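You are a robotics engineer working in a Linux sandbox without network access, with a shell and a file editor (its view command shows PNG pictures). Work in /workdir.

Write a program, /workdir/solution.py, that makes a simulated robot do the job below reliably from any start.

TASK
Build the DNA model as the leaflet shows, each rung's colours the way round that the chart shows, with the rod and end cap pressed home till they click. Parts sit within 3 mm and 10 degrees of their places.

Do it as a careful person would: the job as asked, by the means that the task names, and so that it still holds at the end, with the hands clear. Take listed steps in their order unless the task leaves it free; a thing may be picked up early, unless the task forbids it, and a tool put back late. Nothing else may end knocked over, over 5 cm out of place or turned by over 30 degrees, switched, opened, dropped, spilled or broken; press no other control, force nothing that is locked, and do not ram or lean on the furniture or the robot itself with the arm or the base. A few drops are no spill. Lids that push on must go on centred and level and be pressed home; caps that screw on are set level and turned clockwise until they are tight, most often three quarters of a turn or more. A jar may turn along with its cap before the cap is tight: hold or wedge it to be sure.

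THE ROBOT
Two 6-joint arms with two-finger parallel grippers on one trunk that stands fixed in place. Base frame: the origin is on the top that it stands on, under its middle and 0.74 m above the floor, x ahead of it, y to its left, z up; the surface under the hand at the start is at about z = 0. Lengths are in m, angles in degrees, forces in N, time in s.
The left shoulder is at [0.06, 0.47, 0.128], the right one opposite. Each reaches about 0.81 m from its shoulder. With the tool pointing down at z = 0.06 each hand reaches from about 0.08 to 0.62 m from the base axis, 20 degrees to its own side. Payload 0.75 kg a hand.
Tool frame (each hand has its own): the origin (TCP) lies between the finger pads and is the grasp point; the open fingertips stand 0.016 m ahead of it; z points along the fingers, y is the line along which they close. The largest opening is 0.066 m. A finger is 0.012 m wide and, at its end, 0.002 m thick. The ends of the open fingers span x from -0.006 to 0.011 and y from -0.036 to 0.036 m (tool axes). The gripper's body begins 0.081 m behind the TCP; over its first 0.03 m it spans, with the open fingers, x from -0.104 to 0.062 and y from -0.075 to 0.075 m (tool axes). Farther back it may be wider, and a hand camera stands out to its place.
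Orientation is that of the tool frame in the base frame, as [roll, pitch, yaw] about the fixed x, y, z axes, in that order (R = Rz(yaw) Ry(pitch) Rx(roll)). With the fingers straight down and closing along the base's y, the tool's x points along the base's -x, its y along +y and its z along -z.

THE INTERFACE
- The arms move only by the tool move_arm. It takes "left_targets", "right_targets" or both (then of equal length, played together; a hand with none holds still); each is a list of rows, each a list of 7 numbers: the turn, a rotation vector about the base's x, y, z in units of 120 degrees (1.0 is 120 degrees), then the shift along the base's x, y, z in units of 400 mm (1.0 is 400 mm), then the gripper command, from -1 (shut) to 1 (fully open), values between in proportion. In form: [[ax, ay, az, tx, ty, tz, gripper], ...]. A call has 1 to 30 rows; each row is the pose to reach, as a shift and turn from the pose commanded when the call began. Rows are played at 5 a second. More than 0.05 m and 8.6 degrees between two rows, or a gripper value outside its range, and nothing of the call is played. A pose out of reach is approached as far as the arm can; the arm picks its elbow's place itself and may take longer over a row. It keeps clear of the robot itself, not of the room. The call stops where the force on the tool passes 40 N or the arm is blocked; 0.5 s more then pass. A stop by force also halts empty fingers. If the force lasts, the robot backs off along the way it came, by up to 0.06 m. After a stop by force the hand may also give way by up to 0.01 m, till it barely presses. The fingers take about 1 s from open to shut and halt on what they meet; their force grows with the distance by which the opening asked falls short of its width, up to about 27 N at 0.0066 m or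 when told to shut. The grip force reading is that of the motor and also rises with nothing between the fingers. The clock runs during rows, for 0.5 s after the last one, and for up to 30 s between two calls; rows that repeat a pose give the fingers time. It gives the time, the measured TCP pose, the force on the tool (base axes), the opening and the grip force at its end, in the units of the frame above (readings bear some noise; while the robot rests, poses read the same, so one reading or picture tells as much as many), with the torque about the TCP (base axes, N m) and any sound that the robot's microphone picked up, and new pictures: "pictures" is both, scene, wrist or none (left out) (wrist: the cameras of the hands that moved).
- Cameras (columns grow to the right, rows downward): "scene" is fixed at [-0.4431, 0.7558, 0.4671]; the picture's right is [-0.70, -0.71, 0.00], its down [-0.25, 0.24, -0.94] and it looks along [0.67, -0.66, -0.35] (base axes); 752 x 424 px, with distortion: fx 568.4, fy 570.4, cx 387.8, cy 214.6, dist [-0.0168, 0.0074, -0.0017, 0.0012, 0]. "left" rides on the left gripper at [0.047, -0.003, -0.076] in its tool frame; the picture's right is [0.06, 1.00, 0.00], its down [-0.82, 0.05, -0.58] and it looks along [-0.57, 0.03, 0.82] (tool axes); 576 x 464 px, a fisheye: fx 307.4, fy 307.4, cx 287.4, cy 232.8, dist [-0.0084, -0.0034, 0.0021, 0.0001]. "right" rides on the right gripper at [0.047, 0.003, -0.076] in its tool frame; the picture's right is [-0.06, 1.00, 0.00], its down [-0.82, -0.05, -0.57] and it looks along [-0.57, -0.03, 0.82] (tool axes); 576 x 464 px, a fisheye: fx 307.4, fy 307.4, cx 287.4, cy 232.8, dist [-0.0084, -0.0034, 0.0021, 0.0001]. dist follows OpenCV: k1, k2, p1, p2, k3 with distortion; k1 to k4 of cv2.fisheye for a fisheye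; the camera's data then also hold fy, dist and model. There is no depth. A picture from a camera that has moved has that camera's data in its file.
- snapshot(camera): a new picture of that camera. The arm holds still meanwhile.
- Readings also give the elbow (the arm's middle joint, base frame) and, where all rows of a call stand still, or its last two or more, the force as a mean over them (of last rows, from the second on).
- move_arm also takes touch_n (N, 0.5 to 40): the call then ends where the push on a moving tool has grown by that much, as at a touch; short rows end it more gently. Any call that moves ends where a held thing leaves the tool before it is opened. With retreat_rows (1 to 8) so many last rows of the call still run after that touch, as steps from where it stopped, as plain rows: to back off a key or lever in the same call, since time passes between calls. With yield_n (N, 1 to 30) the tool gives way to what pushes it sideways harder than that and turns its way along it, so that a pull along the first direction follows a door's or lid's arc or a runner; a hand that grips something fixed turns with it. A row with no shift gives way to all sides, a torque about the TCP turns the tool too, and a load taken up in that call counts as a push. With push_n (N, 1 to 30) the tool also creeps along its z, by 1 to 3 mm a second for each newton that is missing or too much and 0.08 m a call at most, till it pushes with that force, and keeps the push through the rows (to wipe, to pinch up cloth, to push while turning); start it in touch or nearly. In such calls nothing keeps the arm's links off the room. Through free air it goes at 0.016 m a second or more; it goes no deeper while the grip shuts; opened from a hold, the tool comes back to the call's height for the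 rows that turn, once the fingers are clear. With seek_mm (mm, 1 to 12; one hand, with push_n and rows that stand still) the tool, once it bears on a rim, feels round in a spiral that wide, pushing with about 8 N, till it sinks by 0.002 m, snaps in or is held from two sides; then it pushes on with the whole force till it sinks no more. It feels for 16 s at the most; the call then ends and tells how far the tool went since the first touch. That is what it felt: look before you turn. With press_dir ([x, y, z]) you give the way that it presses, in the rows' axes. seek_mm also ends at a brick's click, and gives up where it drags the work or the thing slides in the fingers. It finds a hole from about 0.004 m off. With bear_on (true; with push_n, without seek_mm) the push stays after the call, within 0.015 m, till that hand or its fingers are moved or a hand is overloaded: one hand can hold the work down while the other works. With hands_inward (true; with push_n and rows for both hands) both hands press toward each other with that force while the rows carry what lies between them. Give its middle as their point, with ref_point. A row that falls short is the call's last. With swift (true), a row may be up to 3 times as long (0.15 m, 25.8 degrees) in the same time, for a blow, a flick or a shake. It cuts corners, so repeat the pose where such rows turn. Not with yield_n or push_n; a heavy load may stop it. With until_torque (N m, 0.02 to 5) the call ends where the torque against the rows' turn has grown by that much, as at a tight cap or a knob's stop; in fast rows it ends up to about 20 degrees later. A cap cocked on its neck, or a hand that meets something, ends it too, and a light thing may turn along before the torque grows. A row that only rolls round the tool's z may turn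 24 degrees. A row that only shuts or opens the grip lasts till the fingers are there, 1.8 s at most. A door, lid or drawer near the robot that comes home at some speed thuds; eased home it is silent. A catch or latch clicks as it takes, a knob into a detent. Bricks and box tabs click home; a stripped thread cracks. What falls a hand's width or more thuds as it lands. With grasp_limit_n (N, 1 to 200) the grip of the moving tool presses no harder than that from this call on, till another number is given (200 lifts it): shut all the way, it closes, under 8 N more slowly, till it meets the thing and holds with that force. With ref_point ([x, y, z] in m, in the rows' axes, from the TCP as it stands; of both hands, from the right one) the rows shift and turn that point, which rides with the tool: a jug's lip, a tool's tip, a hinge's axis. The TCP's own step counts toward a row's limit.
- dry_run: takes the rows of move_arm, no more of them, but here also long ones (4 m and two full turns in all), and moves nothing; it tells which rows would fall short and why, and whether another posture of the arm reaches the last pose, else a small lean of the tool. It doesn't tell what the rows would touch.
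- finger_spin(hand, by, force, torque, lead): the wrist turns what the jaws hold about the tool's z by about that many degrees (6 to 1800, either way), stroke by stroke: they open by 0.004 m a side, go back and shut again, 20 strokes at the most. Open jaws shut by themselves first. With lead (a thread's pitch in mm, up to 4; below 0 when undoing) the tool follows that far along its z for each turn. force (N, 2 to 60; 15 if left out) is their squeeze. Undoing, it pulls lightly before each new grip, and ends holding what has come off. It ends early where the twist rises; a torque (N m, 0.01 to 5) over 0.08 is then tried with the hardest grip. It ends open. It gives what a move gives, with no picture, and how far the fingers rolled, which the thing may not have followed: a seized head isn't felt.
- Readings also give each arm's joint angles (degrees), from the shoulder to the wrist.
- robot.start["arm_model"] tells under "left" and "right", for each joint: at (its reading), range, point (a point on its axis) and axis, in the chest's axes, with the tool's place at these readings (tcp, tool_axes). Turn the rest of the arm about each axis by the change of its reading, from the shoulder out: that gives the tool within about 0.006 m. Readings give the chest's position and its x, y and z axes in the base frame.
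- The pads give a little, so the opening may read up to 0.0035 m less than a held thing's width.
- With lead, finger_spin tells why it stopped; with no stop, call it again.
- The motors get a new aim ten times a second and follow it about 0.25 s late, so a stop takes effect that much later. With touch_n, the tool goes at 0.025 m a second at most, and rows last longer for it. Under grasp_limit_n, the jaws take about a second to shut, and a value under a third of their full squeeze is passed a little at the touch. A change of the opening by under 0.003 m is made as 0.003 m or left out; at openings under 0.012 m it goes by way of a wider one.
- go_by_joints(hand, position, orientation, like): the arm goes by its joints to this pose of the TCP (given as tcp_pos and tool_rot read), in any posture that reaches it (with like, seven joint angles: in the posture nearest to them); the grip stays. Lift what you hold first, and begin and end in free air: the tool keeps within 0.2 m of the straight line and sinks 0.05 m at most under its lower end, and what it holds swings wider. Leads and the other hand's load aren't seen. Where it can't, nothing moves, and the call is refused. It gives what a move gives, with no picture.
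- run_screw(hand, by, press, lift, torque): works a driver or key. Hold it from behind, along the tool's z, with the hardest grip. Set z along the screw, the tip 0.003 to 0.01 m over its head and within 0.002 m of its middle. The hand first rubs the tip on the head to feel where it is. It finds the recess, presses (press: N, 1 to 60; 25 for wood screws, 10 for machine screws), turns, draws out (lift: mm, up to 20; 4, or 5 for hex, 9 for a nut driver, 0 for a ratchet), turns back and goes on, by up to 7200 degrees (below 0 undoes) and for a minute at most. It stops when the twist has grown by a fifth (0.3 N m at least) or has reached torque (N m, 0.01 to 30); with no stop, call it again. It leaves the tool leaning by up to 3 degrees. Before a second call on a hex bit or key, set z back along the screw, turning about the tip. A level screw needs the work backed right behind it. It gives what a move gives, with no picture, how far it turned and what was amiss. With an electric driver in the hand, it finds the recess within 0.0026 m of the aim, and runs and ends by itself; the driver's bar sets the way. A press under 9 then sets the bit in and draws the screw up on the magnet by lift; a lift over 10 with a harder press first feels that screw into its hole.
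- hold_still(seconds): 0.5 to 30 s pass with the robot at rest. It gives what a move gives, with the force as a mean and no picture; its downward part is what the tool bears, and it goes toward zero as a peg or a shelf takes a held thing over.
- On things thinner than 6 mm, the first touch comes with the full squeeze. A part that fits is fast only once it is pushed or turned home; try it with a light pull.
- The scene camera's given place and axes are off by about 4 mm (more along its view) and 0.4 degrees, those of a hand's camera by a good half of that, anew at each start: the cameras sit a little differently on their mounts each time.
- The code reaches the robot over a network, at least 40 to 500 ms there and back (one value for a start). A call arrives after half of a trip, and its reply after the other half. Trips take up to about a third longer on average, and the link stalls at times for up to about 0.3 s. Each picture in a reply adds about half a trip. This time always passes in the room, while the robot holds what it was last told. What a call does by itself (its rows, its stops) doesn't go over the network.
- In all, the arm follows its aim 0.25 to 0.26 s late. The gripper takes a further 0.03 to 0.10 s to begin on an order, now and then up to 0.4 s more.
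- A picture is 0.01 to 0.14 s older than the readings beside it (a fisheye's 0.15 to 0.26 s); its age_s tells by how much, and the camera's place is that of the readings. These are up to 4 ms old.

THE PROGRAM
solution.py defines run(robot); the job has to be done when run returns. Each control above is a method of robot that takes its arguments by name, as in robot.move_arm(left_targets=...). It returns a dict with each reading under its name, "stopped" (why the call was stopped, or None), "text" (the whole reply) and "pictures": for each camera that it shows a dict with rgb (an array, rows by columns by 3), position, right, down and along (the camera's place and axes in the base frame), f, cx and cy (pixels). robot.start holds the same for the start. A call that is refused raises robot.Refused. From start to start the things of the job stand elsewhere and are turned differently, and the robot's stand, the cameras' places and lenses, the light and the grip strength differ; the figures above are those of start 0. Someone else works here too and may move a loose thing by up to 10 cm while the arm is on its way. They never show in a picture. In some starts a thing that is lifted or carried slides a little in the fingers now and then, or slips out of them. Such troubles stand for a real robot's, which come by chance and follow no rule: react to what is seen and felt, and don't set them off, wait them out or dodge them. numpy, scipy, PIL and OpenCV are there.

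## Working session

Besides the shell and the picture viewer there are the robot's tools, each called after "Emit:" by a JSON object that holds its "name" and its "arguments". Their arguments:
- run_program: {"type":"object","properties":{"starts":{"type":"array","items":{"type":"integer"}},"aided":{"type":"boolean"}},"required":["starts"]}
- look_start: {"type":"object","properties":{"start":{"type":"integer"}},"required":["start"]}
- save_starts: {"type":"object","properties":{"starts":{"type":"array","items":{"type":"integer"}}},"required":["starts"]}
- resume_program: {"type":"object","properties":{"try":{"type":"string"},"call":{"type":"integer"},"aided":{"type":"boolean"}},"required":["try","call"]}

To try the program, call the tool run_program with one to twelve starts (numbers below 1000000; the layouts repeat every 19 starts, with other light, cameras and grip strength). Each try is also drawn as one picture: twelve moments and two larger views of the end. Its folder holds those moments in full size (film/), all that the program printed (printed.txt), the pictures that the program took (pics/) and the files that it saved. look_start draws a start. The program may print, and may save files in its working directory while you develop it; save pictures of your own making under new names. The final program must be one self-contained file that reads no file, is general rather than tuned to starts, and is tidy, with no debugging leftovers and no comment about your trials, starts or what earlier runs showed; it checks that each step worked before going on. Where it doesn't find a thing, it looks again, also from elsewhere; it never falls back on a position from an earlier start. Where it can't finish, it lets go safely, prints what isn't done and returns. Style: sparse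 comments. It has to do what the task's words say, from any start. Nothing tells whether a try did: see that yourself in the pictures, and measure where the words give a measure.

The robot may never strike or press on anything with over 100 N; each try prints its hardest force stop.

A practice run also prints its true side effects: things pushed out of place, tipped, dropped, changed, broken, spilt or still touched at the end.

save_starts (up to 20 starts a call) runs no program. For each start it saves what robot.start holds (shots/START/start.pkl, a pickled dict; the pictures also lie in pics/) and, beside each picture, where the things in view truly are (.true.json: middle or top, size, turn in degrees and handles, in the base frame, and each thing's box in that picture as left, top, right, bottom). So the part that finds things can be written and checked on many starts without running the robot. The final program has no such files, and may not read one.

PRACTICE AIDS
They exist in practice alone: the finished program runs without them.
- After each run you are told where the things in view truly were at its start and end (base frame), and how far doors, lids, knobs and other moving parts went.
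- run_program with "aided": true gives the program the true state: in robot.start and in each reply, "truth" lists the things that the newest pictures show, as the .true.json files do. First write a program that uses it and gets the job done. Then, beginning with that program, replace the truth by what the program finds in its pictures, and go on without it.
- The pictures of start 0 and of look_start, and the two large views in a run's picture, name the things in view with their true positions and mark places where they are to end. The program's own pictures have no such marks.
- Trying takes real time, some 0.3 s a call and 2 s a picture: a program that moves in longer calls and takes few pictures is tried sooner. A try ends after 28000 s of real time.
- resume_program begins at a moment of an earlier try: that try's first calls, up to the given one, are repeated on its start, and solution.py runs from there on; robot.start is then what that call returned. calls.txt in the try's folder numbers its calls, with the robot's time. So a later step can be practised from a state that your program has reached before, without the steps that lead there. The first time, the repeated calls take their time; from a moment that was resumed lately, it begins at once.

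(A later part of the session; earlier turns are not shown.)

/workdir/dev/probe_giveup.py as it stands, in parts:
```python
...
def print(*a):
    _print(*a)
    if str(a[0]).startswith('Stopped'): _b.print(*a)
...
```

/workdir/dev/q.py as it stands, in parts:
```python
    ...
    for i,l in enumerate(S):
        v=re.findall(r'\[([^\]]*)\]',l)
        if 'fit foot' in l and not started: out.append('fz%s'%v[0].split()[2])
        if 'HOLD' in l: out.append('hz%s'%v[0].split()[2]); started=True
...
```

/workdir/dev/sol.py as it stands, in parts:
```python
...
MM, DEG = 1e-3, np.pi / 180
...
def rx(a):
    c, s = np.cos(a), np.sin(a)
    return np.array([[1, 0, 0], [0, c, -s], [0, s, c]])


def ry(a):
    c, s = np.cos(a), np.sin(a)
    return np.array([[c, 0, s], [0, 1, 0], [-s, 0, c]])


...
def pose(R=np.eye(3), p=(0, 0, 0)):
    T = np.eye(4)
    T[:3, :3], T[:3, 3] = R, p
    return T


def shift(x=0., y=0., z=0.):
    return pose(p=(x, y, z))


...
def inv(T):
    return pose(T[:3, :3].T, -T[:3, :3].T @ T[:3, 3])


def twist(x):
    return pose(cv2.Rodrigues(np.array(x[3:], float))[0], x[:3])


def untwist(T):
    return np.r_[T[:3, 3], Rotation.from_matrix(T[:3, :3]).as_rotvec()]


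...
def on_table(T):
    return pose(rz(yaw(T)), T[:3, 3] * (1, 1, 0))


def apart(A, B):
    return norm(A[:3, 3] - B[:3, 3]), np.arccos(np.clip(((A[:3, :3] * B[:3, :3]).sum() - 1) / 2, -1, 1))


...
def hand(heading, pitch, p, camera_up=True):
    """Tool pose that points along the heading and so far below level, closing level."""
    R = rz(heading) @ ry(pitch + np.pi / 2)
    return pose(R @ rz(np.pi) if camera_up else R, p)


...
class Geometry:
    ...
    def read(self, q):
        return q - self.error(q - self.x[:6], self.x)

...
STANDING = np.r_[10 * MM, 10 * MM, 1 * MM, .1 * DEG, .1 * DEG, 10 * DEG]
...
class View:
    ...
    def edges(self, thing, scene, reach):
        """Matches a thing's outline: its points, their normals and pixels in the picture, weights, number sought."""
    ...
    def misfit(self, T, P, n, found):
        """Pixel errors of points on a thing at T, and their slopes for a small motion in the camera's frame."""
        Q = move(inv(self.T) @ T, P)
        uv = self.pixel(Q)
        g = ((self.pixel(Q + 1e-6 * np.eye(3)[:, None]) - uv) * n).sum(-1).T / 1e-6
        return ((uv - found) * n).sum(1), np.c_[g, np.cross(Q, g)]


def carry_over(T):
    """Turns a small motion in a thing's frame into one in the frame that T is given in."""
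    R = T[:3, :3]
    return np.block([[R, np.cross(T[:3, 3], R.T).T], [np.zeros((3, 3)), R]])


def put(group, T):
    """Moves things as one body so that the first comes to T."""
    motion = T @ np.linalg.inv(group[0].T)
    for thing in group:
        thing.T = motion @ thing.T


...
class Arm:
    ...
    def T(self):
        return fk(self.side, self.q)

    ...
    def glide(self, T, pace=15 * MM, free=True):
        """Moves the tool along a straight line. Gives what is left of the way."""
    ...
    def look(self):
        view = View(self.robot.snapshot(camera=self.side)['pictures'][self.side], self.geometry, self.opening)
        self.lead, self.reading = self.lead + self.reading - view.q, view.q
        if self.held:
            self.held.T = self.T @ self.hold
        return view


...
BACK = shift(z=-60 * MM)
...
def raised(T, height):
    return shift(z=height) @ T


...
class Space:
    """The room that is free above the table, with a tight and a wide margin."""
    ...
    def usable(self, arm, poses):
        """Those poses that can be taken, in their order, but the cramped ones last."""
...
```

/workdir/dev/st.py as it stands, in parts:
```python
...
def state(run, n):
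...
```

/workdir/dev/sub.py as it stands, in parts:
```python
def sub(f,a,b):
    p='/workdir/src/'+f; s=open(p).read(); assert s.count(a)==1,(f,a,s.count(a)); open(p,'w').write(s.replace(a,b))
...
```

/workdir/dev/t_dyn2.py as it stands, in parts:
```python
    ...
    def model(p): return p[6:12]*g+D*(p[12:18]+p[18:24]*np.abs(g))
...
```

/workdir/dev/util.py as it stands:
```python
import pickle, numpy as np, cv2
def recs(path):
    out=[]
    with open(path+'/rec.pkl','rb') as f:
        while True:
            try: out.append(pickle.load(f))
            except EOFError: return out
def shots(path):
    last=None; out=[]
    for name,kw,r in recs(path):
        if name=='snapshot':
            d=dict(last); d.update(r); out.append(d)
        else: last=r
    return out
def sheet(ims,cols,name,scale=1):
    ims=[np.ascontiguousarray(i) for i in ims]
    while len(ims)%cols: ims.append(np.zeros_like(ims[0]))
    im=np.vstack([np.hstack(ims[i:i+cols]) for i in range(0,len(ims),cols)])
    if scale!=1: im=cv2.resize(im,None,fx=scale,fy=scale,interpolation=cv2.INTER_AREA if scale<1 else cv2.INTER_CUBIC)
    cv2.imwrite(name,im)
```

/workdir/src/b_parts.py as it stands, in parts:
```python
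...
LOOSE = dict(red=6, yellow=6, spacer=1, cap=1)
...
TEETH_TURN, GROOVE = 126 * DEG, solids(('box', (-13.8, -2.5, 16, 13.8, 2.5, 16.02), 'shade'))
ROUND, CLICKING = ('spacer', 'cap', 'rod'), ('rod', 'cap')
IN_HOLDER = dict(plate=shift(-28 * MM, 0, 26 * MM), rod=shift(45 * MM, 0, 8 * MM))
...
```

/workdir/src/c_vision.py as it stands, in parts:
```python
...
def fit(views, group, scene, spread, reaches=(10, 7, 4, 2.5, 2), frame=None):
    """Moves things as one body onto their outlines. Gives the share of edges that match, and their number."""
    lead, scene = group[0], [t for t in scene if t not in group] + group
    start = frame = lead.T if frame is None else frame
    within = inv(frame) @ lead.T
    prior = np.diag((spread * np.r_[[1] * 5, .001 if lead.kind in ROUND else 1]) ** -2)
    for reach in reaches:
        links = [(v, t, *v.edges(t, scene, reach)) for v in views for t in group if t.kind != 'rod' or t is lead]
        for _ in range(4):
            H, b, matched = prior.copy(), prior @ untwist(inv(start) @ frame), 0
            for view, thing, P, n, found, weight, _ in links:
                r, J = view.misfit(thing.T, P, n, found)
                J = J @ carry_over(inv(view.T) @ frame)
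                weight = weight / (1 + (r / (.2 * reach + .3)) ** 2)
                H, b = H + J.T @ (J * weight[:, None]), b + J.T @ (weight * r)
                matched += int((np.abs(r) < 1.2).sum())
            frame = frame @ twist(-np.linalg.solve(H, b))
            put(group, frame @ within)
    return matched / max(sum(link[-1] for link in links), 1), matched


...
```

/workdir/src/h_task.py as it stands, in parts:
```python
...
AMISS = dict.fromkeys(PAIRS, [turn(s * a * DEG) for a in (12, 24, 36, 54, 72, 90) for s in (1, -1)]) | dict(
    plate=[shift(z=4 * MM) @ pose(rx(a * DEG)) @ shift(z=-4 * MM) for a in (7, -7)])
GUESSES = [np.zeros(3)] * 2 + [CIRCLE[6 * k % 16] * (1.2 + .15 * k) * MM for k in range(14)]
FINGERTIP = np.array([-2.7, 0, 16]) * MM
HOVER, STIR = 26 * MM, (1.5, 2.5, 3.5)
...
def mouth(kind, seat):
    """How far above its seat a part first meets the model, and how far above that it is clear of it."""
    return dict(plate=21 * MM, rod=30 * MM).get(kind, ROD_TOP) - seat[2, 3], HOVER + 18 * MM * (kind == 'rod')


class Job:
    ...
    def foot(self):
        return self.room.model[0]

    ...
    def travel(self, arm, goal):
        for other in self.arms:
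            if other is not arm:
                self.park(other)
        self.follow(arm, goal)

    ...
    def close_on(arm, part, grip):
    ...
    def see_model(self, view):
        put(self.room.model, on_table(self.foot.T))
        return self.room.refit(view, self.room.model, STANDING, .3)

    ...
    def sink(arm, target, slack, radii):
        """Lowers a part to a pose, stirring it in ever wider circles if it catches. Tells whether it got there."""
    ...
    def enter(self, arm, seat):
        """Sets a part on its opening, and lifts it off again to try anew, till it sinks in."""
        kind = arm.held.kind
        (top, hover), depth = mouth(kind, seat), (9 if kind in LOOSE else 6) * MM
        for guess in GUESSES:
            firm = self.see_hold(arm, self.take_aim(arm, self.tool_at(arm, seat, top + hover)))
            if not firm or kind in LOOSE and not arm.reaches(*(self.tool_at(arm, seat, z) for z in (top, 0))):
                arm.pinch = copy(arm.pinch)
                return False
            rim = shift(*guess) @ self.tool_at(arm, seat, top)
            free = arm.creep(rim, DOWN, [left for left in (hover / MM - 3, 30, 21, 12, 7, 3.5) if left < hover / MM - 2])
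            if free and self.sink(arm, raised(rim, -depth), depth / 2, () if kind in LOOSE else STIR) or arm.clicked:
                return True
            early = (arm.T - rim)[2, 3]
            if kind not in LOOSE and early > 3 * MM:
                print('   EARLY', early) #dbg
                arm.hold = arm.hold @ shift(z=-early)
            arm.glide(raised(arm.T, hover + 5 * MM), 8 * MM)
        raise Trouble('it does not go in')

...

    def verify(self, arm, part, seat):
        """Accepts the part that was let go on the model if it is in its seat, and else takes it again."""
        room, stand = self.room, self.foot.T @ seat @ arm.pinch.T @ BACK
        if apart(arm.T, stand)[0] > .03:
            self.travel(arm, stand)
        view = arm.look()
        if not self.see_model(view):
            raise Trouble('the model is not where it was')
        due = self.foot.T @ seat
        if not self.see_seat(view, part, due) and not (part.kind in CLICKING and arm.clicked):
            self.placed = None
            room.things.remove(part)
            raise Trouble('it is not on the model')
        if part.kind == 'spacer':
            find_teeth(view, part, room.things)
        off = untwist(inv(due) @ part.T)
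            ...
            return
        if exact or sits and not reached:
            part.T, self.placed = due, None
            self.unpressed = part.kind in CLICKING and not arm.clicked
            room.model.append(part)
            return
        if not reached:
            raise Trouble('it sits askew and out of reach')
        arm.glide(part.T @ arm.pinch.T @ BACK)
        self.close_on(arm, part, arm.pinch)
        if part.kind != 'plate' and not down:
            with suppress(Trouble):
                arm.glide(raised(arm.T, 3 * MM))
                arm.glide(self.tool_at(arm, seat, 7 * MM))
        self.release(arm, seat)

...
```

```bash
cd /workdir && cat dev/st.py; cat dev/mk.sh; ls dev; grep -n "def show" -A28 dev/dbg*.py | head -80; for f in runs/0[3-5]*_start*/log.txt; do awk -v f=$f '/^STEP/{s=$2} /LOST/{print f, "step", s, $0}' $f; done | cut -c1-120
```

```text
"""Loads a saved state with its view."""
import sys, pickle, glob, re
from util import *
exec(open('/workdir/dev/sol.py').read().split('def run(robot)')[0], globals())
_t = open('/workdir/dev/tail.py').read()
exec(_t[_t.index('def _live'):_t.index('class _Stop')], globals())
np.set_printoptions(suppress=True, linewidth=200)
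_R = {}
live = _live
def state(run, n):
    path = '/workdir/runs/' + run
    if run not in _R: _R.clear(); _R[run] = recs(path)
    R = _R[run]
    f = sorted(glob.glob(path + '/st%03d_*.pkl' % n))[0]
    d, before, k, opening = pickle.load(open(f, 'rb'))
    job = _live(d, {})
    m = re.search(r"RESUME, STATES = \d+, '(.*)'", open(path + '/solution.py').read()).group(1)
    off = pickle.load(open(m, 'rb'))[2] if m else 0
    arm = job.arms[k]
    r = R[n - off][2]
    return job, arm, View(r['pictures'][arm.side], arm.geometry, opening), r.get('truth')
def crop(v, P, half=45, S=4, gain=1):
    u, w = v.project(P)
    im = cv2.getRectSubPix(np.clip(v.rgb[:, :, ::-1] * gain, 0, 255).astype(np.uint8), (2 * half, 2 * half), (float(u), float(w)))
    return cv2.resize(im, None, fx=S, fy=S, interpolation=cv2.INTER_CUBIC)
#!/bin/bash
# usage: mk.sh STOP [RESUME_FILE] ; builds the development solution
cd /workdir; dev/build.sh
{ cat dev/sol.py dev/tail.py; [ -f dev/extra.py ] && cat dev/extra.py; echo "STOP, RESUME, STATES = ${1:-99}, '${2:+/workdir/runs/$2}', True"; } > solution.py
python -c "import ast;ast.parse(open('/workdir/solution.py').read())"
arm1.py
ba0.py
ba1.py
base0.py
build.sh
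cam.py
exp1.py
exp2.py
final.sh
kfit.py
kin.py
lay.py
mk.sh
ov.py
probe.py
probe2.py
probe3.py
probe_drop.py
probe_giveup.py
probe_regrip.py
probe_slip.py
probe_turn.py
q.py
rec.py
shares.py
sol.py
st.py
sub.py
t_aim.py
t_cal.py
t_dyn.py
t_dyn2.py
t_dyn3.py
t_face.py
t_fall.py
t_plan.py
t_plate.py
t_rand.py
t_reach.py
t_settle.py
t_shape.py
t_spot.py
t_stuck.py
t_teeth.py
t_top.py
t_turn.py
t_twist.py
tail.py
util.py
vis.py
runs/033_start4/log.txt step 11   LOST red [0.205 0.162 0.087] 0.0
runs/038_start38/log.txt step 10   LOST red [0.197 0.073 0.208] 0.0
runs/040_start50/log.txt step 8   LOST red [0.488 0.259 0.112] 0.0
runs/040_start50/log.txt step 9   LOST yellow [ 0.356 -0.169  0.078] 0.0
runs/041_start57/log.txt step 7   LOST yellow [ 0.298 -0.076  0.033] 0.0
runs/041_start57/log.txt step 7   LOST yellow [ 0.244 -0.003  0.125] 0.0
runs/041_start57/log.txt step 12   LOST yellow [ 0.318 -0.21   0.074] 0.0
runs/041_start57/log.txt step 12   LOST yellow [ 0.224 -0.104  0.167] 0.0
runs/041_start57/log.txt step 15   LOST cap [0.092 0.28  0.081] 0.0
runs/041_start58/log.txt step 2   LOST spacer [0.516 0.419 0.127] 0.0
runs/041_start58/log.txt step 2   LOST spacer [0.423 0.417 0.071] 0.0
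runs/041_start58/log.txt step 2   LOST spacer [0.43  0.27  0.068] 0.0
runs/041_start58/log.txt step 7   LOST yellow [0.431 0.074 0.196] 0.0
runs/041_start58/log.txt step 9   LOST yellow [ 0.434 -0.194  0.069] 0.0
runs/041_start59/log.txt step 3   LOST red [0.234 0.116 0.138] 0.0
runs/041_start59/log.txt step 4   LOST red [ 0.262 -0.348  0.076] 0.0
runs/041_start59/log.txt step 6   LOST yellow [0.443 0.086 0.144] 0.0
runs/041_start59/log.txt step 13   LOST yellow [0.437 0.131 0.052] 0.0
runs/041_start60/log.txt step 9   LOST yellow [ 0.399 -0.148  0.036] 0.0
runs/041_start60/log.txt step 11   LOST red [0.166 0.06  0.2  ] 0.0
runs/041_start60/log.txt step 11   LOST red [0.217 0.395 0.041] 0.0
runs/041_start60/log.txt step 11   LOST red [0.14  0.11  0.268] 0.0
runs/041_start61/log.txt step 2   LOST spacer [0.302 0.27  0.095] 0.0
runs/041_start61/log.txt step 2   LOST spacer [0.239 0.34  0.045] 0.0
runs/041_start61/log.txt step 2   LOST spacer [0.347 0.18  0.097] 0.0
runs/041_start61/log.txt step 15   LOST cap [0.467 0.338 0.202] 0.0
runs/041_start61/log.txt step 15   LOST cap [0.476 0.391 0.093] 0.0
runs/041_start62/log.txt step 2   LOST spacer [0.275 0.175 0.163] 0.0
runs/041_start62/log.txt step 12   LOST yellow [ 0.364 -0.12   0.087] 0.0
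runs/043_start63/log.txt step 0   LOST plate [ 0.35  -0.377  0.067] 0.0
runs/043_start63/log.txt step 1   LOST rod [ 0.416 -0.372  0.055] 0.0
runs/043_start63/log.txt step 2   LOST spacer [0.466 0.283 0.143] 0.0
runs/043_start63/log.txt step 10   LOST red [0.438 0.095 0.146] 0.0
runs/043_start64/log.txt step 0   LOST plate [ 0.361 -0.439  0.067] 0.0
runs/043_start64/log.txt step 1   LOST rod [ 0.432 -0.428  0.055] 0.0
runs/043_start64/log.txt step 7   LOST yellow [ 0.279 -0.226  0.07 ] 0.0
runs/043_start64/log.txt step 8   LOST red [ 0.451 -0.271  0.067] 0.0
runs/043_start64/log.txt step 9   LOST yellow [0.437 0.    0.031] 0.0
runs/043_start64/log.txt step 9   LOST yellow [0.38  0.01  0.142] 0.0
runs/043_start64/log.txt step 12   LOST yellow [ 0.439 -0.16   0.083] 0.0
runs/043_start65/log.txt step 0   LOST plate [ 0.369 -0.391  0.069] 0.0
runs/043_start65/log.txt step 1   LOST rod [ 0.438 -0.386  0.056] 0.0
runs/043_start65/log.txt step 2   LOST spacer [0.294 0.231 0.042] 0.0
runs/043_start65/log.txt step 2   LOST spacer [0.232 0.164 0.046] 0.0
runs/043_start66/log.txt step 0   LOST plate [ 0.259 -0.414  0.068] 0.0
runs/043_start66/log.txt step 1   LOST rod [ 0.319 -0.398  0.055] 0.0
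runs/043_start66/log.txt step 12   LOST yellow [0.424 0.108 0.194] 0.0
runs/043_start66/log.txt step 12   LOST yellow [0.419 0.118 0.168] 0.0
runs/043_start66/log.txt step 14   LOST red [0.18  0.063 0.163] 0.0
runs/043_start66/log.txt step 14   LOST red [0.245 0.095 0.013] 0.0
runs/043_start67/log.txt step 0   LOST plate [ 0.34  -0.412  0.068] 0.0
runs/043_start67/log.txt step 1   LOST rod [ 0.403 -0.42   0.057] 0.0
runs/043_start67/log.txt step 5   LOST yellow [ 0.351 -0.224  0.075] 0.0
runs/043_start67/log.txt step 6   LOST yellow [ 0.329 -0.173  0.097] 0.0
runs/043_start67/log.txt step 8   LOST red [ 0.26  -0.238  0.181] 0.0
runs/043_start67/log.txt step 8   LOST red [0.317 0.089 0.114] 0.0
runs/043_start67/log.txt step 14   LOST red [0.305 0.015 0.088] 0.0
runs/043_start68/log.txt step 0   LOST plate [ 0.376 -0.438  0.065] 0.0
runs/043_start68/log.txt step 1   LOST rod [ 0.43  -0.425  0.055] 0.0
runs/043_start68/log.txt step 6   LOST yellow [ 0.338 -0.114  0.055] 0.0
runs/043_start68/log.txt step 7   LOST yellow [ 0.377 -0.222  0.162] 0.0
runs/043_start68/log.txt step 10   LOST red [0.294 0.219 0.022] 0.0
runs/043_start68/log.txt step 10   LOST red [0.303 0.23  0.021] 0.0
runs/043_start68/log.txt step 14   LOST red [0.484 0.388 0.118] 0.0
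runs/043_start68/log.txt step 14   LOST red [0.512 0.44  0.076] 0.0
runs/044_start65/log.txt step 0   LOST plate [ 0.37  -0.393  0.066] 0.0
runs/044_start65/log.txt step 1   LOST rod [ 0.443 -0.382  0.056] 0.0
runs/044_start65/log.txt step 5   LOST yellow [0.404 0.051 0.122] 0.0
runs/044_start65/log.txt step 11   LOST red [0.225 0.029 0.154] 0.0
runs/044_start69/log.txt step 0   LOST plate [ 0.394 -0.42   0.067] 0.0
runs/044_start69/log.txt step 1   LOST rod [ 0.469 -0.408  0.055] 0.0
runs/044_start69/log.txt step 13   LOST yellow [ 0.377 -0.068  0.025] 0.0
runs/044_start69/log.txt step 13   LOST yellow [ 0.378 -0.071  0.101] 0.0
runs/044_start69/log.txt step 15   LOST cap [0.381 0.435 0.07 ] 0.0
runs/044_start69/log.txt step 15   LOST cap [0.412 0.312 0.137] 0.0
runs/044_start69/log.txt step 15   LOST cap [0.324 0.337 0.038] 0.0
runs/044_start70/log.txt step 0   LOST plate [ 0.385 -0.404  0.066] 0.0
runs/044_start70/log.txt step 1   LOST rod [ 0.455 -0.398  0.058] 0.0
runs/044_start70/log.txt step 2   LOST spacer [0.313 0.299 0.159] 0.0
runs/044_start70/log.txt step 8   LOST red [0.464 0.105 0.025] 0.0
runs/044_start70/log.txt step 9   LOST yellow [ 0.43  -0.141  0.171] 0.0
runs/044_start70/log.txt step 9   LOST yellow [ 0.334 -0.008  0.224] 0.0
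runs/044_start70/log.txt step 9   LOST yellow [ 0.328 -0.125  0.127] 0.0
runs/044_start71/log.txt step 0   LOST plate [ 0.295 -0.399  0.067] 0.0
runs/044_start71/log.txt step 1   LOST rod [ 0.356 -0.386  0.055] 0.0
runs/044_start71/log.txt step 4   LOST red [ 0.102 -0.188  0.102] 0.0
runs/044_start71/log.txt step 4   LOST red [ 0.092 -0.195  0.123] 0.0
runs/044_start71/log.txt step 6   LOST yellow [0.367 0.168 0.198] 0.0
runs/044_start71/log.txt step 6   LOST yellow [0.369 0.169 0.121] 0.0
runs/044_start71/log.txt step 8   LOST red [0.272 0.216 0.14 ] 0.0
runs/044_start72/log.txt step 0   LOST plate [ 0.318 -0.385  0.068] 0.0
runs/044_start72/log.txt step 1   LOST rod [ 0.403 -0.403  0.051] 0.0
runs/044_start72/log.txt step 6   LOST yellow [0.342 0.019 0.164] 0.0
runs/044_start72/log.txt step 7   LOST yellow [0.284 0.054 0.193] 0.0
runs/044_start72/log.txt step 14   LOST red [ 0.146 -0.226  0.045] 0.0
runs/044_start73/log.txt step 0   LOST plate [ 0.311 -0.355  0.067] 0.0
runs/044_start73/log.txt step 1   LOST rod [ 0.366 -0.348  0.057] 0.0
runs/044_start73/log.txt step 5   LOST yellow [0.269 0.497 0.07 ] 0.0
runs/044_start73/log.txt step 8   LOST red [0.409 0.258 0.027] 0.0
runs/044_start73/log.txt step 8   LOST red [ 0.341 -0.001  0.072] 0.0
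runs/044_start73/log.txt step 8   LOST red [0.267 0.011 0.215] 0.0
runs/044_start73/log.txt step 8   LOST red [0.408 0.16  0.118] 0.0
runs/044_start74/log.txt step 0   LOST plate [ 0.25  -0.469  0.065] 0.0
runs/044_start74/log.txt step 1   LOST rod [ 0.319 -0.445  0.055] 0.0
runs/044_start74/log.txt step 12   LOST yellow [ 0.36  -0.048  0.144] 0.0
runs/044_start75/log.txt step 0   LOST plate [ 0.269 -0.45   0.068] 0.0
runs/044_start75/log.txt step 1   LOST rod [ 0.32  -0.463  0.054] 0.0
runs/044_start75/log.txt step 7   LOST yellow [ 0.389 -0.058  0.166] 0.0
runs/044_start75/log.txt step 14   LOST red [0.368 0.268 0.136] 0.0
runs/049_start84/log.txt step 4   LOST red [0.267 0.094 0.042] 0.0
runs/050_start88/log.txt step 14   LOST red [0.342 0.199 0.115] 0.0grep: dev/dbg*.py: No such file or directory
```

```bash
cd /workdir && cat dev/tail.py dev/final.sh dev/build.sh; ls runs/050_start85 | head -60 | tr '\n' ' '; du -sh runs; df -h . | tail -1
```

```text
import pickle as _pk, io as _io, traceback as _tb
np.set_printoptions(suppress=True, linewidth=200)
import builtins as _b
_LOG = []
def print(*a):
    if not _LOG: _LOG.append(open('log.txt', 'w'))
    _b.print(*a, file=_LOG[0], flush=True)
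class _Rec:
    def __init__(s, robot):
        s._r, s.start, s.Refused, s.n, s.last = robot, robot.start, robot.Refused, 0, robot.start
        s.truth = robot.start.get('truth', []); s._f = open('rec.pkl', 'wb'); _pk.dump(('start', {}, robot.start), s._f)
    def __getattr__(s, name):
        def call(**kw):
            r = getattr(s._r, name)(**kw); s.n += 1
            if 'time' in r: s.last = r
            if 'truth' in r and r.get('pictures'): s.truth = r['truth']
            _pk.dump((name, kw, r), s._f); s._f.flush()
            extra = [k for k in r if k not in _KNOWN and not k.startswith(('left', 'right'))]
            if extra: print('   REPLY', s.n, {k: r[k] for k in extra})
            return r
        return call
_KNOWN = ('head pan, tilt', 'hardest press of base, trunk or arm so far', 'stops so far', 'stopped', 'text', 'time', 'chest position', 'chest axes', 'truth', 'pictures', 'taken')
_J = {}
class _Un(_pk.Unpickler):
    def find_class(s, m, n): return globals()[n] if n in ('Job', 'Arm', 'Room', 'Thing', 'Geometry', 'Grip') else super().find_class(m, n)
def _plain(o, seen):
    if type(o).__name__ in ('Job', 'Arm', 'Room', 'Thing', 'Geometry', 'Grip'):
        if id(o) not in seen:
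            seen[id(o)] = d = {'__c': type(o).__name__}
            d.update({k: _plain(v, seen) for k, v in o.__dict__.items() if k not in ('robot', 'shape')})
        return seen[id(o)]
    if isinstance(o, (list, tuple)): return type(o)(_plain(v, seen) for v in o)
    return o
def _live(o, seen, robot=None):
    if isinstance(o, dict) and '__c' in o:
        if id(o) not in seen:
            seen[id(o)] = x = object.__new__(globals()[o['__c']])
            x.__dict__.update({k: _live(v, seen, robot) for k, v in o.items() if k != '__c'})
            if o['__c'] == 'Thing': x.shape = SHAPES[x.kind]
            if o['__c'] in ('Arm', 'Job'): x.robot = robot
            for k, v in dict(Thing=dict(fallen=False, laid=np.zeros(3)), Arm=dict(shunned=[], wall=-.65), Job=dict(searches=0, aim=None, placed=None, seat=None, unpressed=False)).get(o['__c'], {}).items(): x.__dict__.setdefault(k, v)
        return seen[id(o)]
    if isinstance(o, (list, tuple)): return type(o)(_live(v, seen, robot) for v in o)
    return o
class _Stop(BaseException): pass
def _tower():
    tr = getattr(_J['robot'], 'truth', [])
    f = [t for t in tr if 'foot' in t['name']]
    if not f: return ''
    f = f[0]; c = np.array(f['centre'])
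    on = sorted([t for t in tr if t is not f and norm(np.array(t['centre'][:2]) - c[:2]) < .05 and t['centre'][2] > .02], key=lambda t: t['centre'][2])
    return 'foot %s %d | ' % (f['centre'][:2], f['yaw']) + ' '.join('%s:z%d,a%d,t%d,d%d' % (t['name'][:3], t['foot_top_z'][0] * 1000 + .5, (t['yaw'] - f['yaw']) % 360, t['tilt'], norm(np.array(t['centre'][:2]) - c[:2]) * 1000 + .5) for t in on)
def checkpoint(job):
    robot, k = _J['robot'], len(job.room.model) - 1
    _pk.dump((_plain(job, {}), k, robot.n), open('ck%02d.pkl' % k, 'wb'))
    print('TRUE', _tower())
    print('STEP', k, (STEPS + [('done',)])[k][0], 'after call', robot.n, 't %.0f' % robot.last['time'])
    if k >= STOP: raise _Stop()
def note_trouble(kind, error):
    _J.setdefault('troubles', []).append('%d:%s:%s' % (_J['robot'].n, kind, str(error)[:70]))
    print('TRUE', _tower())
    if len(_J['troubles']) > 7: raise _Stop()
def show(v, thing, share, count, before, S=2):
    job, n = _J['job'], _J['robot'].n
    d = untwist(inv(before) @ thing.T) / np.r_[[MM] * 3, [DEG] * 3]
    print('  ', n, 'fit', thing.kind, 'share %.2f' % share, count, d.round(1))
    things, tag = job.room.things, 'v'
    _pk.dump((_plain(job, {}), before, [a.geometry for a in job.arms].index(v.geometry), v.opening), open('st%03d_%s.pkl' % (n, tag), 'wb')) if STATES else 0
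    im = cv2.resize(np.ascontiguousarray(v.rgb[:, :, ::-1]).astype(np.uint8), None, fx=S, fy=S, interpolation=cv2.INTER_CUBIC)
    for t in things:
        if norm(t.p - v.eye) > .42: continue
        W = move(t.T, outline(t.shape, move(inv(t.T), v.eye))[0])
        ok = cast(things, v.eye, unit(W - v.eye))[0] > norm(W - v.eye) - .0012
        for u in np.clip(v.project(W[ok]), -9, 999): cv2.circle(im, tuple(np.round((u + .5) * S - .5).astype(int).tolist()), 1, (255, 0, 255), -1)
    cv2.imwrite('ov%03d_%s.jpg' % (n, tag), im)
def run(robot):
    robot = _Rec(robot)
    try:
        if RESUME:
            d, _, robot.n = _pk.load(open(RESUME, 'rb'))
            job = _live(d, {}, robot)
        else: job = Job(robot)
        _J['job'], _J['robot'] = job, robot
        job.build()
    except _Stop: pass
    except Exception as e:
        print(_tb.format_exc()); _b.print('FAILED', repr(e), [f.name for f in _tb.extract_tb(e.__traceback__)][1:])
    _b.print(len(job.room.model) - 1, 'steps;', _J.get('troubles', ''))
    print('END', _tower())
#!/bin/bash
cd /workdir; cat src/[a-z]_*.py | grep -v '#dbg$' > solution.py
python -c "import ast;ast.parse(open('/workdir/solution.py').read())"
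#!/bin/bash
cd /workdir; cat src/[a-z]_*.py > dev/sol.py
calls.txt ck00.pkl ck01.pkl film film.png log.txt ov053_v.jpg ov062_v.jpg ov075_v.jpg ov077_v.jpg ov085_v.jpg ov106_v.jpg pics printed.txt rec.pkl solution.py st053_v.pkl st062_v.pkl st075_v.pkl st077_v.pkl st085_v.pkl st106_v.pkl 21G	runs
/dev/vda        252G   22G   60G  27% /
```

```bash
cd /workdir && cat src/a_geom.py | sed -n 1,188p
```

```text
"""Builds the DNA model: name plate, rod, spacer, twelve rungs and end cap."""
from contextlib import suppress
from copy import copy
from itertools import islice

import cv2
import numpy as np
from scipy import ndimage
from scipy.spatial.transform import Rotation

MM, DEG = 1e-3, np.pi / 180
SIDES, DOWN = {'left': 1, 'right': -1}, np.array([0, 0, -1])
CIRCLE = np.array([(np.cos(a), np.sin(a), 0) for a in np.arange(16) * np.pi / 8])


class Trouble(Exception):
    """A step did not work."""


# A fit on a poor picture may also fail in its arithmetic.
FAILURES = (Trouble, ValueError, cv2.error)


# ---------------------------------------------------------------- poses and kinematics

def rx(a):
    c, s = np.cos(a), np.sin(a)
    return np.array([[1, 0, 0], [0, c, -s], [0, s, c]])


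def ry(a):
    c, s = np.cos(a), np.sin(a)
    return np.array([[c, 0, s], [0, 1, 0], [-s, 0, c]])


def rz(a):
    c, s = np.cos(a), np.sin(a)
    return np.array([[c, -s, 0], [s, c, 0], [0, 0, 1]])


def pose(R=np.eye(3), p=(0, 0, 0)):
    T = np.eye(4)
    T[:3, :3], T[:3, 3] = R, p
    return T


def shift(x=0., y=0., z=0.):
    return pose(p=(x, y, z))


def turn(a):
    return pose(rz(a))


def inv(T):
    return pose(T[:3, :3].T, -T[:3, :3].T @ T[:3, 3])


def twist(x):
    return pose(cv2.Rodrigues(np.array(x[3:], float))[0], x[:3])


def untwist(T):
    return np.r_[T[:3, 3], Rotation.from_matrix(T[:3, :3]).as_rotvec()]


def move(T, P):
    return np.asarray(P) @ T[:3, :3].T + T[:3, 3]


def norm(v):
    return np.linalg.norm(v, axis=-1)


def unit(v):
    return v / np.maximum(norm(v), 1e-12)[..., None]


def wrap(a, period=2 * np.pi):
    return (a + period / 2) % period - period / 2


def yaw(T):
    return np.arctan2(T[1, 0], T[0, 0])


def tilt(T):
    return np.arccos(np.clip(T[2, 2], -1, 1))


def on_table(T):
    return pose(rz(yaw(T)), T[:3, 3] * (1, 1, 0))


def apart(A, B):
    return norm(A[:3, 3] - B[:3, 3]), np.arccos(np.clip(((A[:3, :3] * B[:3, :3]).sum() - 1) / 2, -1, 1))


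def between(A, B, f):
    R = Rotation.from_rotvec(untwist(B @ inv(A))[3:] * f).as_matrix()
    return pose(R @ A[:3, :3], A[:3, 3] + f * (B[:3, 3] - A[:3, 3]))


def hand(heading, pitch, p, camera_up=True):
    """Tool pose that points along the heading and so far below level, closing level."""
    R = rz(heading) @ ry(pitch + np.pi / 2)
    return pose(R @ rz(np.pi) if camera_up else R, p)


UPPER_ARM, FOREARM, WRIST = np.array([.05955, 0, .3]), .3, .1997
Q_LOW = np.array([-170, -95, 20, -170, 12, -171]) * DEG
Q_HIGH = np.array([170, 67, 164, 170, 122, 171]) * DEG


def shoulder(side):
    return np.array([.06, .47 * SIDES[side], .128])


def chain(side, q):
    """Joint places, joint axes and tool pose."""
    R1 = rz(q[0])
    R2 = R1 @ ry(q[1])
    R3 = R2 @ ry(q[2])
    R5 = R3 @ rz(q[3]) @ ry(q[4])
    top = shoulder(side)
    elbow = top + R2 @ UPPER_ARM
    wrist = elbow + R3[:, 2] * FOREARM
    places = np.array([top, top, elbow, wrist, wrist, wrist])
    axes = np.array([R1[:, 2], R2[:, 1], R3[:, 1], R3[:, 2], R5[:, 1], R5[:, 2]])
    return places, axes, pose(R5 @ rz(q[5]), wrist + R5[:, 2] * WRIST)


def fk(side, q):
    return chain(side, q)[2]


def ik(side, T):
    """Elbow-up joint angles; a pose beyond reach gives a stretched elbow."""
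    w = T[:3, 3] - T[:3, 2] * WRIST - shoulder(side)
    upper, crank = norm(UPPER_ARM), np.arctan2(UPPER_ARM[0], UPPER_ARM[2])
    bend = np.arccos(np.clip((w @ w - upper ** 2 - FOREARM ** 2) / (2 * upper * FOREARM), -1, 1))
    q0, q2 = np.arctan2(w[1], w[0]), bend + crank
    q1 = np.arctan2(norm(w[:2]), w[2]) - np.arctan2(FOREARM * np.sin(bend), upper + FOREARM * np.cos(bend)) - crank
    M = (rz(q0) @ ry(q1 + q2)).T @ T[:3, :3]
    return np.array([q0, q1, q2, np.arctan2(M[1, 2], M[0, 2]), np.arccos(np.clip(M[2, 2], -1, 1)),
                     np.arctan2(M[2, 1], -M[2, 0])])


def from_base(q):
    """How much nearer to its own arm's base the robot lets the hand come."""
    corners = [(0, .025, 0), (0, -.025, 0), (0, .05, -.09), (0, -.05, -.09), (-.09, 0, -.14)]
    w = move(fk('left', q), corners) - shoulder('left')
    return norm(np.c_[w[:, :2], np.maximum(w[:, 2], 0)]).min() - .13


def gravity(side, q):
    """Rough torque of the arm's own weight on each joint."""
    places, axes, T = chain(side, q)
    centres = np.array([(places[1] + places[2]) / 2, (places[2] + places[3]) / 2, move(T, (-.01, 0, -.12))])
    weights = np.array([8., 7, 8]) * (np.arange(3) >= np.array([0, 0, 1, 2, 2, 2])[:, None])
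    arm = weights @ centres - weights.sum(1)[:, None] * places
    return axes[:, 1] * arm[:, 0] - axes[:, 0] * arm[:, 1]


class Geometry:
    """Where tool and camera truly are for given readings: joint offsets, sag and the camera's mount."""

    def __init__(self, side, mount):
        self.side, self.nominal = side, mount
        self.guess = np.r_[[0] * 6, 0, .05 * DEG, .25 * DEG, .5 * DEG, [0] * 6]
        self.spread = np.r_[np.array([1, 1, 1, 3, 2, 3, .1, .2, .5, .6]) * DEG, 2 * MM, 2 * MM, 4 * MM, [.3 * DEG] * 3]
        self.x = self.guess.copy()

    def error(self, q, x):
        return x[:6] + np.r_[0, x[6:10], 0] * gravity(self.side, q)

    def true(self, q):
        return q + self.error(q, self.x)

    def read(self, q):
        return q - self.error(q - self.x[:6], self.x)

    def mount(self):
        return self.nominal @ twist(self.x[10:])

    def camera(self, q, change=0):
        x = self.x + change
        return fk(self.side, q + self.error(q, x)) @ self.nominal @ twist(x[10:])
```

```bash
cd /workdir/dev && cat > t_footaim.py <<'E'
from st import *
import os
def fit2(views, group, scene, spread, skip, reaches=(10, 7, 4, 2.5, 2)):
    lead, scene = group[0], [t for t in scene if t not in group] + group
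    start = frame = lead.T
    within = inv(frame) @ lead.T
    prior = np.diag(spread ** -2)
    for reach in reaches:
        links = [(v, t, *v.edges(t, scene, reach)) for v in views for t in group if t.kind not in skip]
        for _ in range(4):
            H, b, matched = prior.copy(), prior @ untwist(inv(start) @ frame), 0
            for view, thing, P, n, found, weight, _ in links:
                r, J = view.misfit(thing.T, P, n, found)
                J = J @ carry_over(inv(view.T) @ frame)
                weight = weight / (1 + (r / (.2 * reach + .3)) ** 2)
                H, b = H + J.T @ (J * weight[:, None]), b + J.T @ (weight * r)
                matched += int((np.abs(r) < 1.2).sum())
            frame = frame @ twist(-np.linalg.solve(H, b))
            put(group, frame @ within)
    return matched / max(sum(link[-1] for link in links), 1), matched
out=[]
for f in sorted(glob.glob('/workdir/runs/0[45]*_start*/log.txt')):
    run=f.split('/')[-2]
    L=open(f).read().split('\n')
    a=next((i for i,l in enumerate(L) if l.startswith('STEP 1 ')),None)
    if a is None: continue
    b=next((i for i,l in enumerate(L) if l.startswith('STEP 2 ')),len(L))
    S=L[a:b]
    ns=[int(S[i-1].split()[0]) for i,l in enumerate(S) if 'HOLD' in l and 'fit rod' in S[i-1] and 'fit foot' in S[i-2]]
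    for n in ns[:1]:
        try:
            job,arm,v,truth=state(run,n)
        except Exception as e: print(run,e); continue
        room=job.room
        l=[l for l in S if l.split()[:3]==[str(n),'fit','foot']][0]
        d=np.array(re.findall(r'\[([^\]]*)\]',l)[0].split(),float)*np.r_[[MM]*3,[DEG]*3]
        T0=on_table(room.model[0].T@inv(twist(d)))
        res=[]
        for skip in ((),('plate',)):
            put(room.model,T0)
            s,c=fit2([v],room.model,room.things,STANDING,skip)
            res.append((s,c,room.model[0].T))
        dd=[(untwist(inv(T0)@r[2])/np.r_[[MM]*3,[DEG]*3])[[0,1,2,5]].round(1) for r in res]
        print(run,n,'%.2f %3d'%res[0][:2],dd[0],'| %.2f %3d'%res[1][:2],dd[1],'stirs',sum('stir' in l for l in S), flush=True)
        out.append(np.r_[dd[0],dd[1]])
out=np.array(out); print(np.sqrt((out**2).mean(0)).round(2))
E
timeout 570 python3 t_footaim.py
```

```text
040_start48 82 0.90  60 [ 0.7 -0.2 -0.9 -0. ] | 1.00  59 [ 0.5 -0.8 -0.4 -0.2] stirs 3
040_start49 83 1.00  70 [0.2 0.2 0.4 0. ] | 1.00  60 [0.2 0.4 0.3 0.1] stirs 1
040_start50 82 0.82  83 [-1.4 -0.6  0.2  0.3] | 0.86  65 [-1.5 -0.5  0.3  0.3] stirs 0
040_start51 83 0.84 139 [ 3.1 -0.7  0.8 -0. ] | 0.96 110 [ 3.2 -0.8  1.  -0. ] stirs 0
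040_start52 97 1.00  59 [ 0.2 -0.7 -0.3  0. ] | 1.00  59 [ 0.2 -0.7 -0.3  0. ] stirs 1
040_start53 85 0.95 142 [ 1.1 -0.9 -1.5 -0.2] | 1.00 105 [ 1.1 -1.  -1.1 -0.3] stirs 0
040_start54 83 0.97  56 [ 0.8 -0.2 -1.8 -0.1] | 0.97  56 [ 0.8 -0.2 -1.8 -0.1] stirs 1
040_start56 95 0.94 144 [-0.8  0.1 -0.8  0.4] | 0.97 102 [-0.8  0.  -0.6  0.4] stirs 0
041_start57 84 0.84  51 [ 0.5 -0.3 -2.5  0.5] | 0.93  57 [-0.1 -1.3 -1.4  0.3] stirs 0
041_start58 87 0.99  75 [-1.6  0.1  0.3 -0.1] | 1.00  66 [-1.8  0.1  0.3 -0.2] stirs 0
041_start59 88 0.89  54 [ 2.5  0.4 -0.4 -0.1] | 0.96  54 [ 2.5  0.4 -0.4 -0.1] stirs 0
041_start60 83 1.00  53 [-1.7 -0.5 -1.4  0.4] | 1.00  45 [-2.2 -1.5 -0.   0.4] stirs 1
041_start61 83 0.99  82 [ 0.6 -0.1 -0.3  0. ] | 0.99  76 [ 0.6 -0.1 -0.3  0. ] stirs 1
041_start62 86 0.72 128 [-0.2 -1.1 -1.6  0.3] | 0.89 101 [ 0.8 -1.2  0.3 -0. ] stirs 0
043_start63 158 0.96  70 [-0.8  0.5 -0.5  0.1] | 1.00  63 [-0.8  0.8 -0.7  0.2] stirs 1
043_start64 193 1.00  71 [-0.2 -0.3 -1.5  0.3] | 1.00  61 [-0.2 -0.4 -1.4  0.3] stirs 0
043_start65 189 0.91  67 [-1.6 -0.4  0.1  0.1] | 1.00  64 [-1.5 -0.1 -0.1  0.3] stirs 0
043_start66 167 0.91 119 [-0.3  0.3 -0.2  0.4] | 0.89  75 [-0.1 -0.1  0.3  0. ] stirs 0
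043_start67 166 0.99  92 [-2.2  1.4 -0.2  0.1] | 0.99  70 [-2.   1.6 -0.3  0. ] stirs 0
043_start68 188 0.97  78 [ 0.1 -0.7  0.3  0.1] | 0.99  69 [ 0.2 -0.7  0.4  0.2] stirs 1
044_start65 187 0.97  62 [-0.4 -0.1  0.1 -0.2] | 1.00  60 [-0.4 -0.1  0.1 -0.2] stirs 3
044_start69 161 0.84 171 [ 0.9 -0.3 -1.5 -0. ] | 0.99 125 [ 0.5 -0.3 -0.3  0.3] stirs 3
044_start70 163 0.95 206 [ 1.4 -0.7 -0.4  0.6] | 0.99 136 [ 1.2 -0.8 -0.1  0.3] stirs 3
044_start71 162 1.00  61 [-0.6  0.5  0.1 -0.1] | 1.00  61 [-0.6  0.5  0.1 -0.1] stirs 0
044_start72 164 0.89 144 [-1.2 -0.3 -2.   0.1] | 0.89  78 [-0.4  0.3 -0.3 -0. ] stirs 0
044_start73 158 0.97  56 [-0.3 -0.5 -0.5  0.2] | 0.96  55 [-0.3 -0.5 -0.5  0.2] stirs 0
044_start74 163 0.92  89 [ 0.4  0.4  0.5 -0. ] | 0.95  63 [ 0.4 -0.   0.5  0. ] stirs 0
044_start75 197 0.92 125 [ 0.5  0.  -0.7 -0.2] | 0.99  97 [ 0.5 -0.1 -0.5 -0.4] stirs 4
045_start58 83 0.97  71 [-2.  -0.3  0.3 -0. ] | 0.98  64 [-2.2 -0.3  0.2 -0.2] stirs 0
045_start61 99 0.99  85 [ 0.5  0.7 -0.3 -0.2] | 1.00  77 [ 0.6  0.7 -0.2 -0.1] stirs 0
047_start102 82 0.98  57 [ 0.9 -1.  -0.8  0.4] | 0.98  57 [ 0.9 -1.  -0.8  0.4] stirs 0
047_start103 82 0.89  66 [-0.7 -0.  -0.1  0. ] | 1.00  61 [-0.6 -0.  -0.1  0.1] stirs 0
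047_start106 82 0.98  81 [-1.1  0.4  1.   0.1] | 1.00  76 [-1.1  0.6  0.8  0.2] stirs 0
047_start109 83 1.00  64 [ 0.8 -0.1 -0.   0. ] | 1.00  64 [ 0.8 -0.1 -0.   0. ] stirs 6
049_start76 84 1.00  67 [-0.5 -1.1 -1.6  0.4] | 0.95  55 [-0.6 -1.4 -1.2  0.3] stirs 0
049_start81 84 0.78 156 [-1.4 -0.6 -0.9  0.1] | 0.90 114 [-0.6 -0.7  0.6 -0.2] stirs 0
049_start84 82 1.00  71 [-0.7 -0.3  0.2 -0.1] | 1.00  62 [-0.7 -0.3  0.2 -0.1] stirs 0
049_start87 83 1.00  71 [-0.9  0.1  0.2  0.4] | 1.00  61 [-0.9  0.1  0.2  0.4] stirs 3
050_start77 82 1.00  67 [-1.6  0.4  0.6 -0.3] | 1.00  67 [-1.6  0.4  0.6 -0.3] stirs 0
050_start78 82 0.98  50 [ 0.8 -0.5 -0.6 -0.1] | 0.98  50 [ 0.8 -0.5 -0.6 -0.1] stirs 0
050_start79 82 0.73  47 [-2.4 -1.4 -0.   0.4] | 1.00  45 [-2.4 -1.5 -0.   0.4] stirs 3
050_start80 87 1.00  68 [ 1.5  0.1  0.1 -0.2] | 1.00  64 [ 1.6  0.1  0.2 -0.1] stirs 0
050_start82 82 1.00  58 [-1.7  0.3 -0.3  0. ] | 1.00  58 [-1.7  0.3 -0.3  0. ] stirs 1
050_start83 82 1.00  51 [-0.1 -1.8 -0.6  0.6] | 1.00  51 [-0.1 -1.8 -0.6  0.6] stirs 0
050_start85 85 0.67 112 [ 0.6 -0.3  2.6 -0.1] | 0.91  96 [-1.   0.2  0.2  0.4] stirs 0
050_start86 82 1.00  50 [-0.4 -0.8  1.4 -0.1] | 1.00  42 [0.2 0.3 0.  0. ] stirs 0
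050_start88 83 0.96  87 [-1.6 -0.8  0.4  0.3] | 0.99  66 [-1.8 -0.8  0.5  0.3] stirs 0
050_start89 82 0.95 146 [-1.  -1.1  0.4  0.1] | 0.98 100 [-1.1 -1.2  0.6  0.1] stirs 6
[1.2  0.65 0.96 0.25 1.21 0.75 0.6  0.24]
```

```bash
cd /workdir/dev && cat > q.py <<'E'
from sub import *
sub('c_vision.py', """for t in group if t.kind != 'rod' or t is lead]""", """for t in group if t is lead or t.kind not in SWAYING]""")
sub('b_parts.py', """ROUND, CLICKING = ('spacer', 'cap', 'rod'), ('rod', 'cap')""", """ROUND, CLICKING, SWAYING = ('spacer', 'cap', 'rod'), ('rod', 'cap'), ('plate', 'rod')""")
sub('h_task.py', """    plate=[shift(z=4 * MM) @ pose(rx(a * DEG)) @ shift(z=-4 * MM) for a in (7, -7)])
""", """    plate=[shift(z=4 * MM) @ pose(rx(a * DEG)) @ shift(z=-4 * MM) for a in (7, -7)]
    + [shift(s * 1.5 * MM, 0, 5 * MM) @ pose(ry(-s * 8.5 * DEG) @ rx(a * DEG)) for s in (1, -1) for a in (7, -7)])
""")
sub('h_task.py', """        (top, hover), depth = mouth(kind, seat), (9 if kind in LOOSE else 6) * MM
""", """        (top, hover), depths = mouth(kind, seat), np.array(dict(plate=[6], rod=[6, 11]).get(kind, [9])) * MM
""")
sub('h_task.py', """            if free and self.sink(arm, raised(rim, -depth), depth / 2, () if kind in LOOSE else STIR) or arm.clicked:
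                return True
""", """            sunk = (self.sink(arm, raised(rim, -depth), depth / 2, () if kind in LOOSE else STIR) for depth in depths)
            if free and all(sunk) or arm.clicked:
                return True
""")
sub('h_task.py', """    def verify(self, arm, part, seat):
        \"\"\"Accepts the part that was let go on the model if it is in its seat, and else takes it again.\"\"\"
        room, stand = self.room, self.foot.T @ seat @ arm.pinch.T @ BACK
        if apart(arm.T, stand)[0] > .03:
            self.travel(arm, stand)
        view = arm.look()
        if not self.see_model(view):
""", """    def look_on(self, arm, part, due):
        \"\"\"Looks at a part that was let go; at the plate from a side, as one of its ends may have stayed up.\"\"\"
        sides = [due @ hand(heading * DEG, pitch * DEG, (0, 0, 17 * MM), pitch < 60) @ shift(z=-75 * MM)
                 for pitch in (70, 45, 85) for heading in (90, 70, 110, 270, 250, 290) if part.kind == 'plate']
        stand = (Space(self.room).usable(arm, sides) if sides else []) + [due @ arm.pinch.T @ BACK]
        if sides or apart(arm.T, stand[0])[0] > .03:
            self.travel(arm, stand[0])
        return arm.look()

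    def verify(self, arm, part, seat):
        \"\"\"Accepts the part that was let go on the model if it is in its seat, and else takes it again.\"\"\"
        room, view = self.room, self.look_on(arm, part, self.foot.T @ seat)
        if not self.see_model(view):
""")
sub('h_task.py', """        arm.glide(part.T @ arm.pinch.T @ BACK)
        self.close_on(arm, part, arm.pinch)
        if part.kind != 'plate' and not down:
""", """        if part.kind == 'plate':
            self.travel(arm, part.T @ arm.pinch.T @ BACK)
            self.close_on(arm, part, arm.pinch)
            self.placed = None
            return arm.glide(raised(arm.T, HOVER), 5 * MM)
        arm.glide(part.T @ arm.pinch.T @ BACK)
        self.close_on(arm, part, arm.pinch)
        if not down:
""")
E
python3 q.py && cat probe_regrip.py probe_slip.py | head -70
```

```text
_release, _reaches = Job.release, Arm.reaches
_D = dict(dice=None, done=[], deny=False)
def _release2(self, arm, seat):
    if _D['dice'] is None: _D['dice'] = np.random.default_rng(int(abs(self.foot.p[0]) * 1e7))
    part, dice = arm.held, _D['dice']
    if part.kind not in ('red', 'yellow', 'spacer') or part in _D['done'] or dice.random() < .4:
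        _D['done'].append(part)
        return _release(self, arm, seat)
    _D['done'].append(part)
    a = dice.choice((7, 12, 20, 35, 60)) * dice.choice((1, -1))
    turned = seat @ turn(a * DEG)
    T = self.tool_at(arm, turned, 5 * MM)
    if Space(self.room, [part] + self.room.model[2:3]).ease(arm, T, arm.pinch.gape, 10 * MM) < 0 or abs(ik(arm.side, T) - ik(arm.side, self.tool_at(arm, seat, 0))).max() > 2:
        return _release(self, arm, seat)
    print('TURNED', part.kind, a)
    height = (part.T - self.foot.T @ seat)[2, 3]
    for left in np.linspace(height, 12 * MM, int(height / .07) + 2)[1:]:
        arm.glide(self.tool_at(arm, seat, left), 6 * MM)
    for f in (.25, .5, .75, 1):
        arm.glide(self.tool_at(arm, seat @ turn(a * DEG * f), 12 * MM), 6 * MM)
    arm.glide(T, 3 * MM)
    self.placed = arm, part, seat
    arm.let_go(); arm.glide(arm.T @ BACK)
    if dice.random() < .6:
        _D['deny'] = True
        arm.shunned += [arm.q, ik(arm.side, T)]
def _reaches2(self, *poses):
    deny, _D['deny'] = _D['deny'], False
    return not deny and _reaches(self, *poses)
Job.release, Arm.reaches = _release2, _reaches2
_pick, _command = Job.pick, Arm.command
_D = dict(arm=None, rows=0, count=0, dice=None)
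def _pick2(self, arm, part, grip):
    if part in self.room.stored and not _D.get(part.kind):
        _D[part.kind] = True
        self.close_on(arm, part, grip); self.room.stored.remove(part)
        arm.glide(raised(arm.T, (16 if part.kind == 'plate' else 28) * MM), 5 * MM)
        arm.grip(grip.width + 6 * MM); arm.glide(arm.T @ shift(z=-.025)); arm.grip(0)
        raise Trouble('dropped')
    _pick(self, arm, part, grip)
    if _D['dice'] is None: _D['dice'] = np.random.default_rng(int(abs(self.foot.p[0]) * 1e7))
    chance = dict(red=.2, yellow=.2, spacer=.3, cap=.4).get(part.kind, 0)
    if _D['count'] < 5 and _D['dice'].random() < chance:
        _D.update(arm=arm, rows=int(_D['dice'].integers(3, 9)), count=_D['count'] + 1)
def _command2(self, aims, rest=1):
    if _D['arm'] is not self or not self.held or len(aims) < 2:
        return _command(self, aims, rest)
    if len(aims) < _D['rows']:
        _D['rows'] = max(_D['rows'] - len(aims), 2)
        return _command(self, aims, rest)
    n = _D['rows']; _D['arm'] = None
    _command(self, aims[:max(n - 2, 1)], 0)
    self.width = self.opening + 8 * MM
    _command(self, aims[max(n - 2, 1):n] or aims[-1:], 2)
    print('DROP', self.held.kind, self.held.p.round(3))
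    self.grip(0)
    self.lead = np.zeros(6)
    raise Trouble('dropped')
Job.pick, Arm.command = _pick2, _command2
def note_trouble(kind, error):
    _J.setdefault('troubles', []).append('%d:%s:%s' % (_J['robot'].n, kind, str(error)[:30]))
    print('TRUE', _tower())
    if len(_J['troubles']) > 16: raise _Stop()
```

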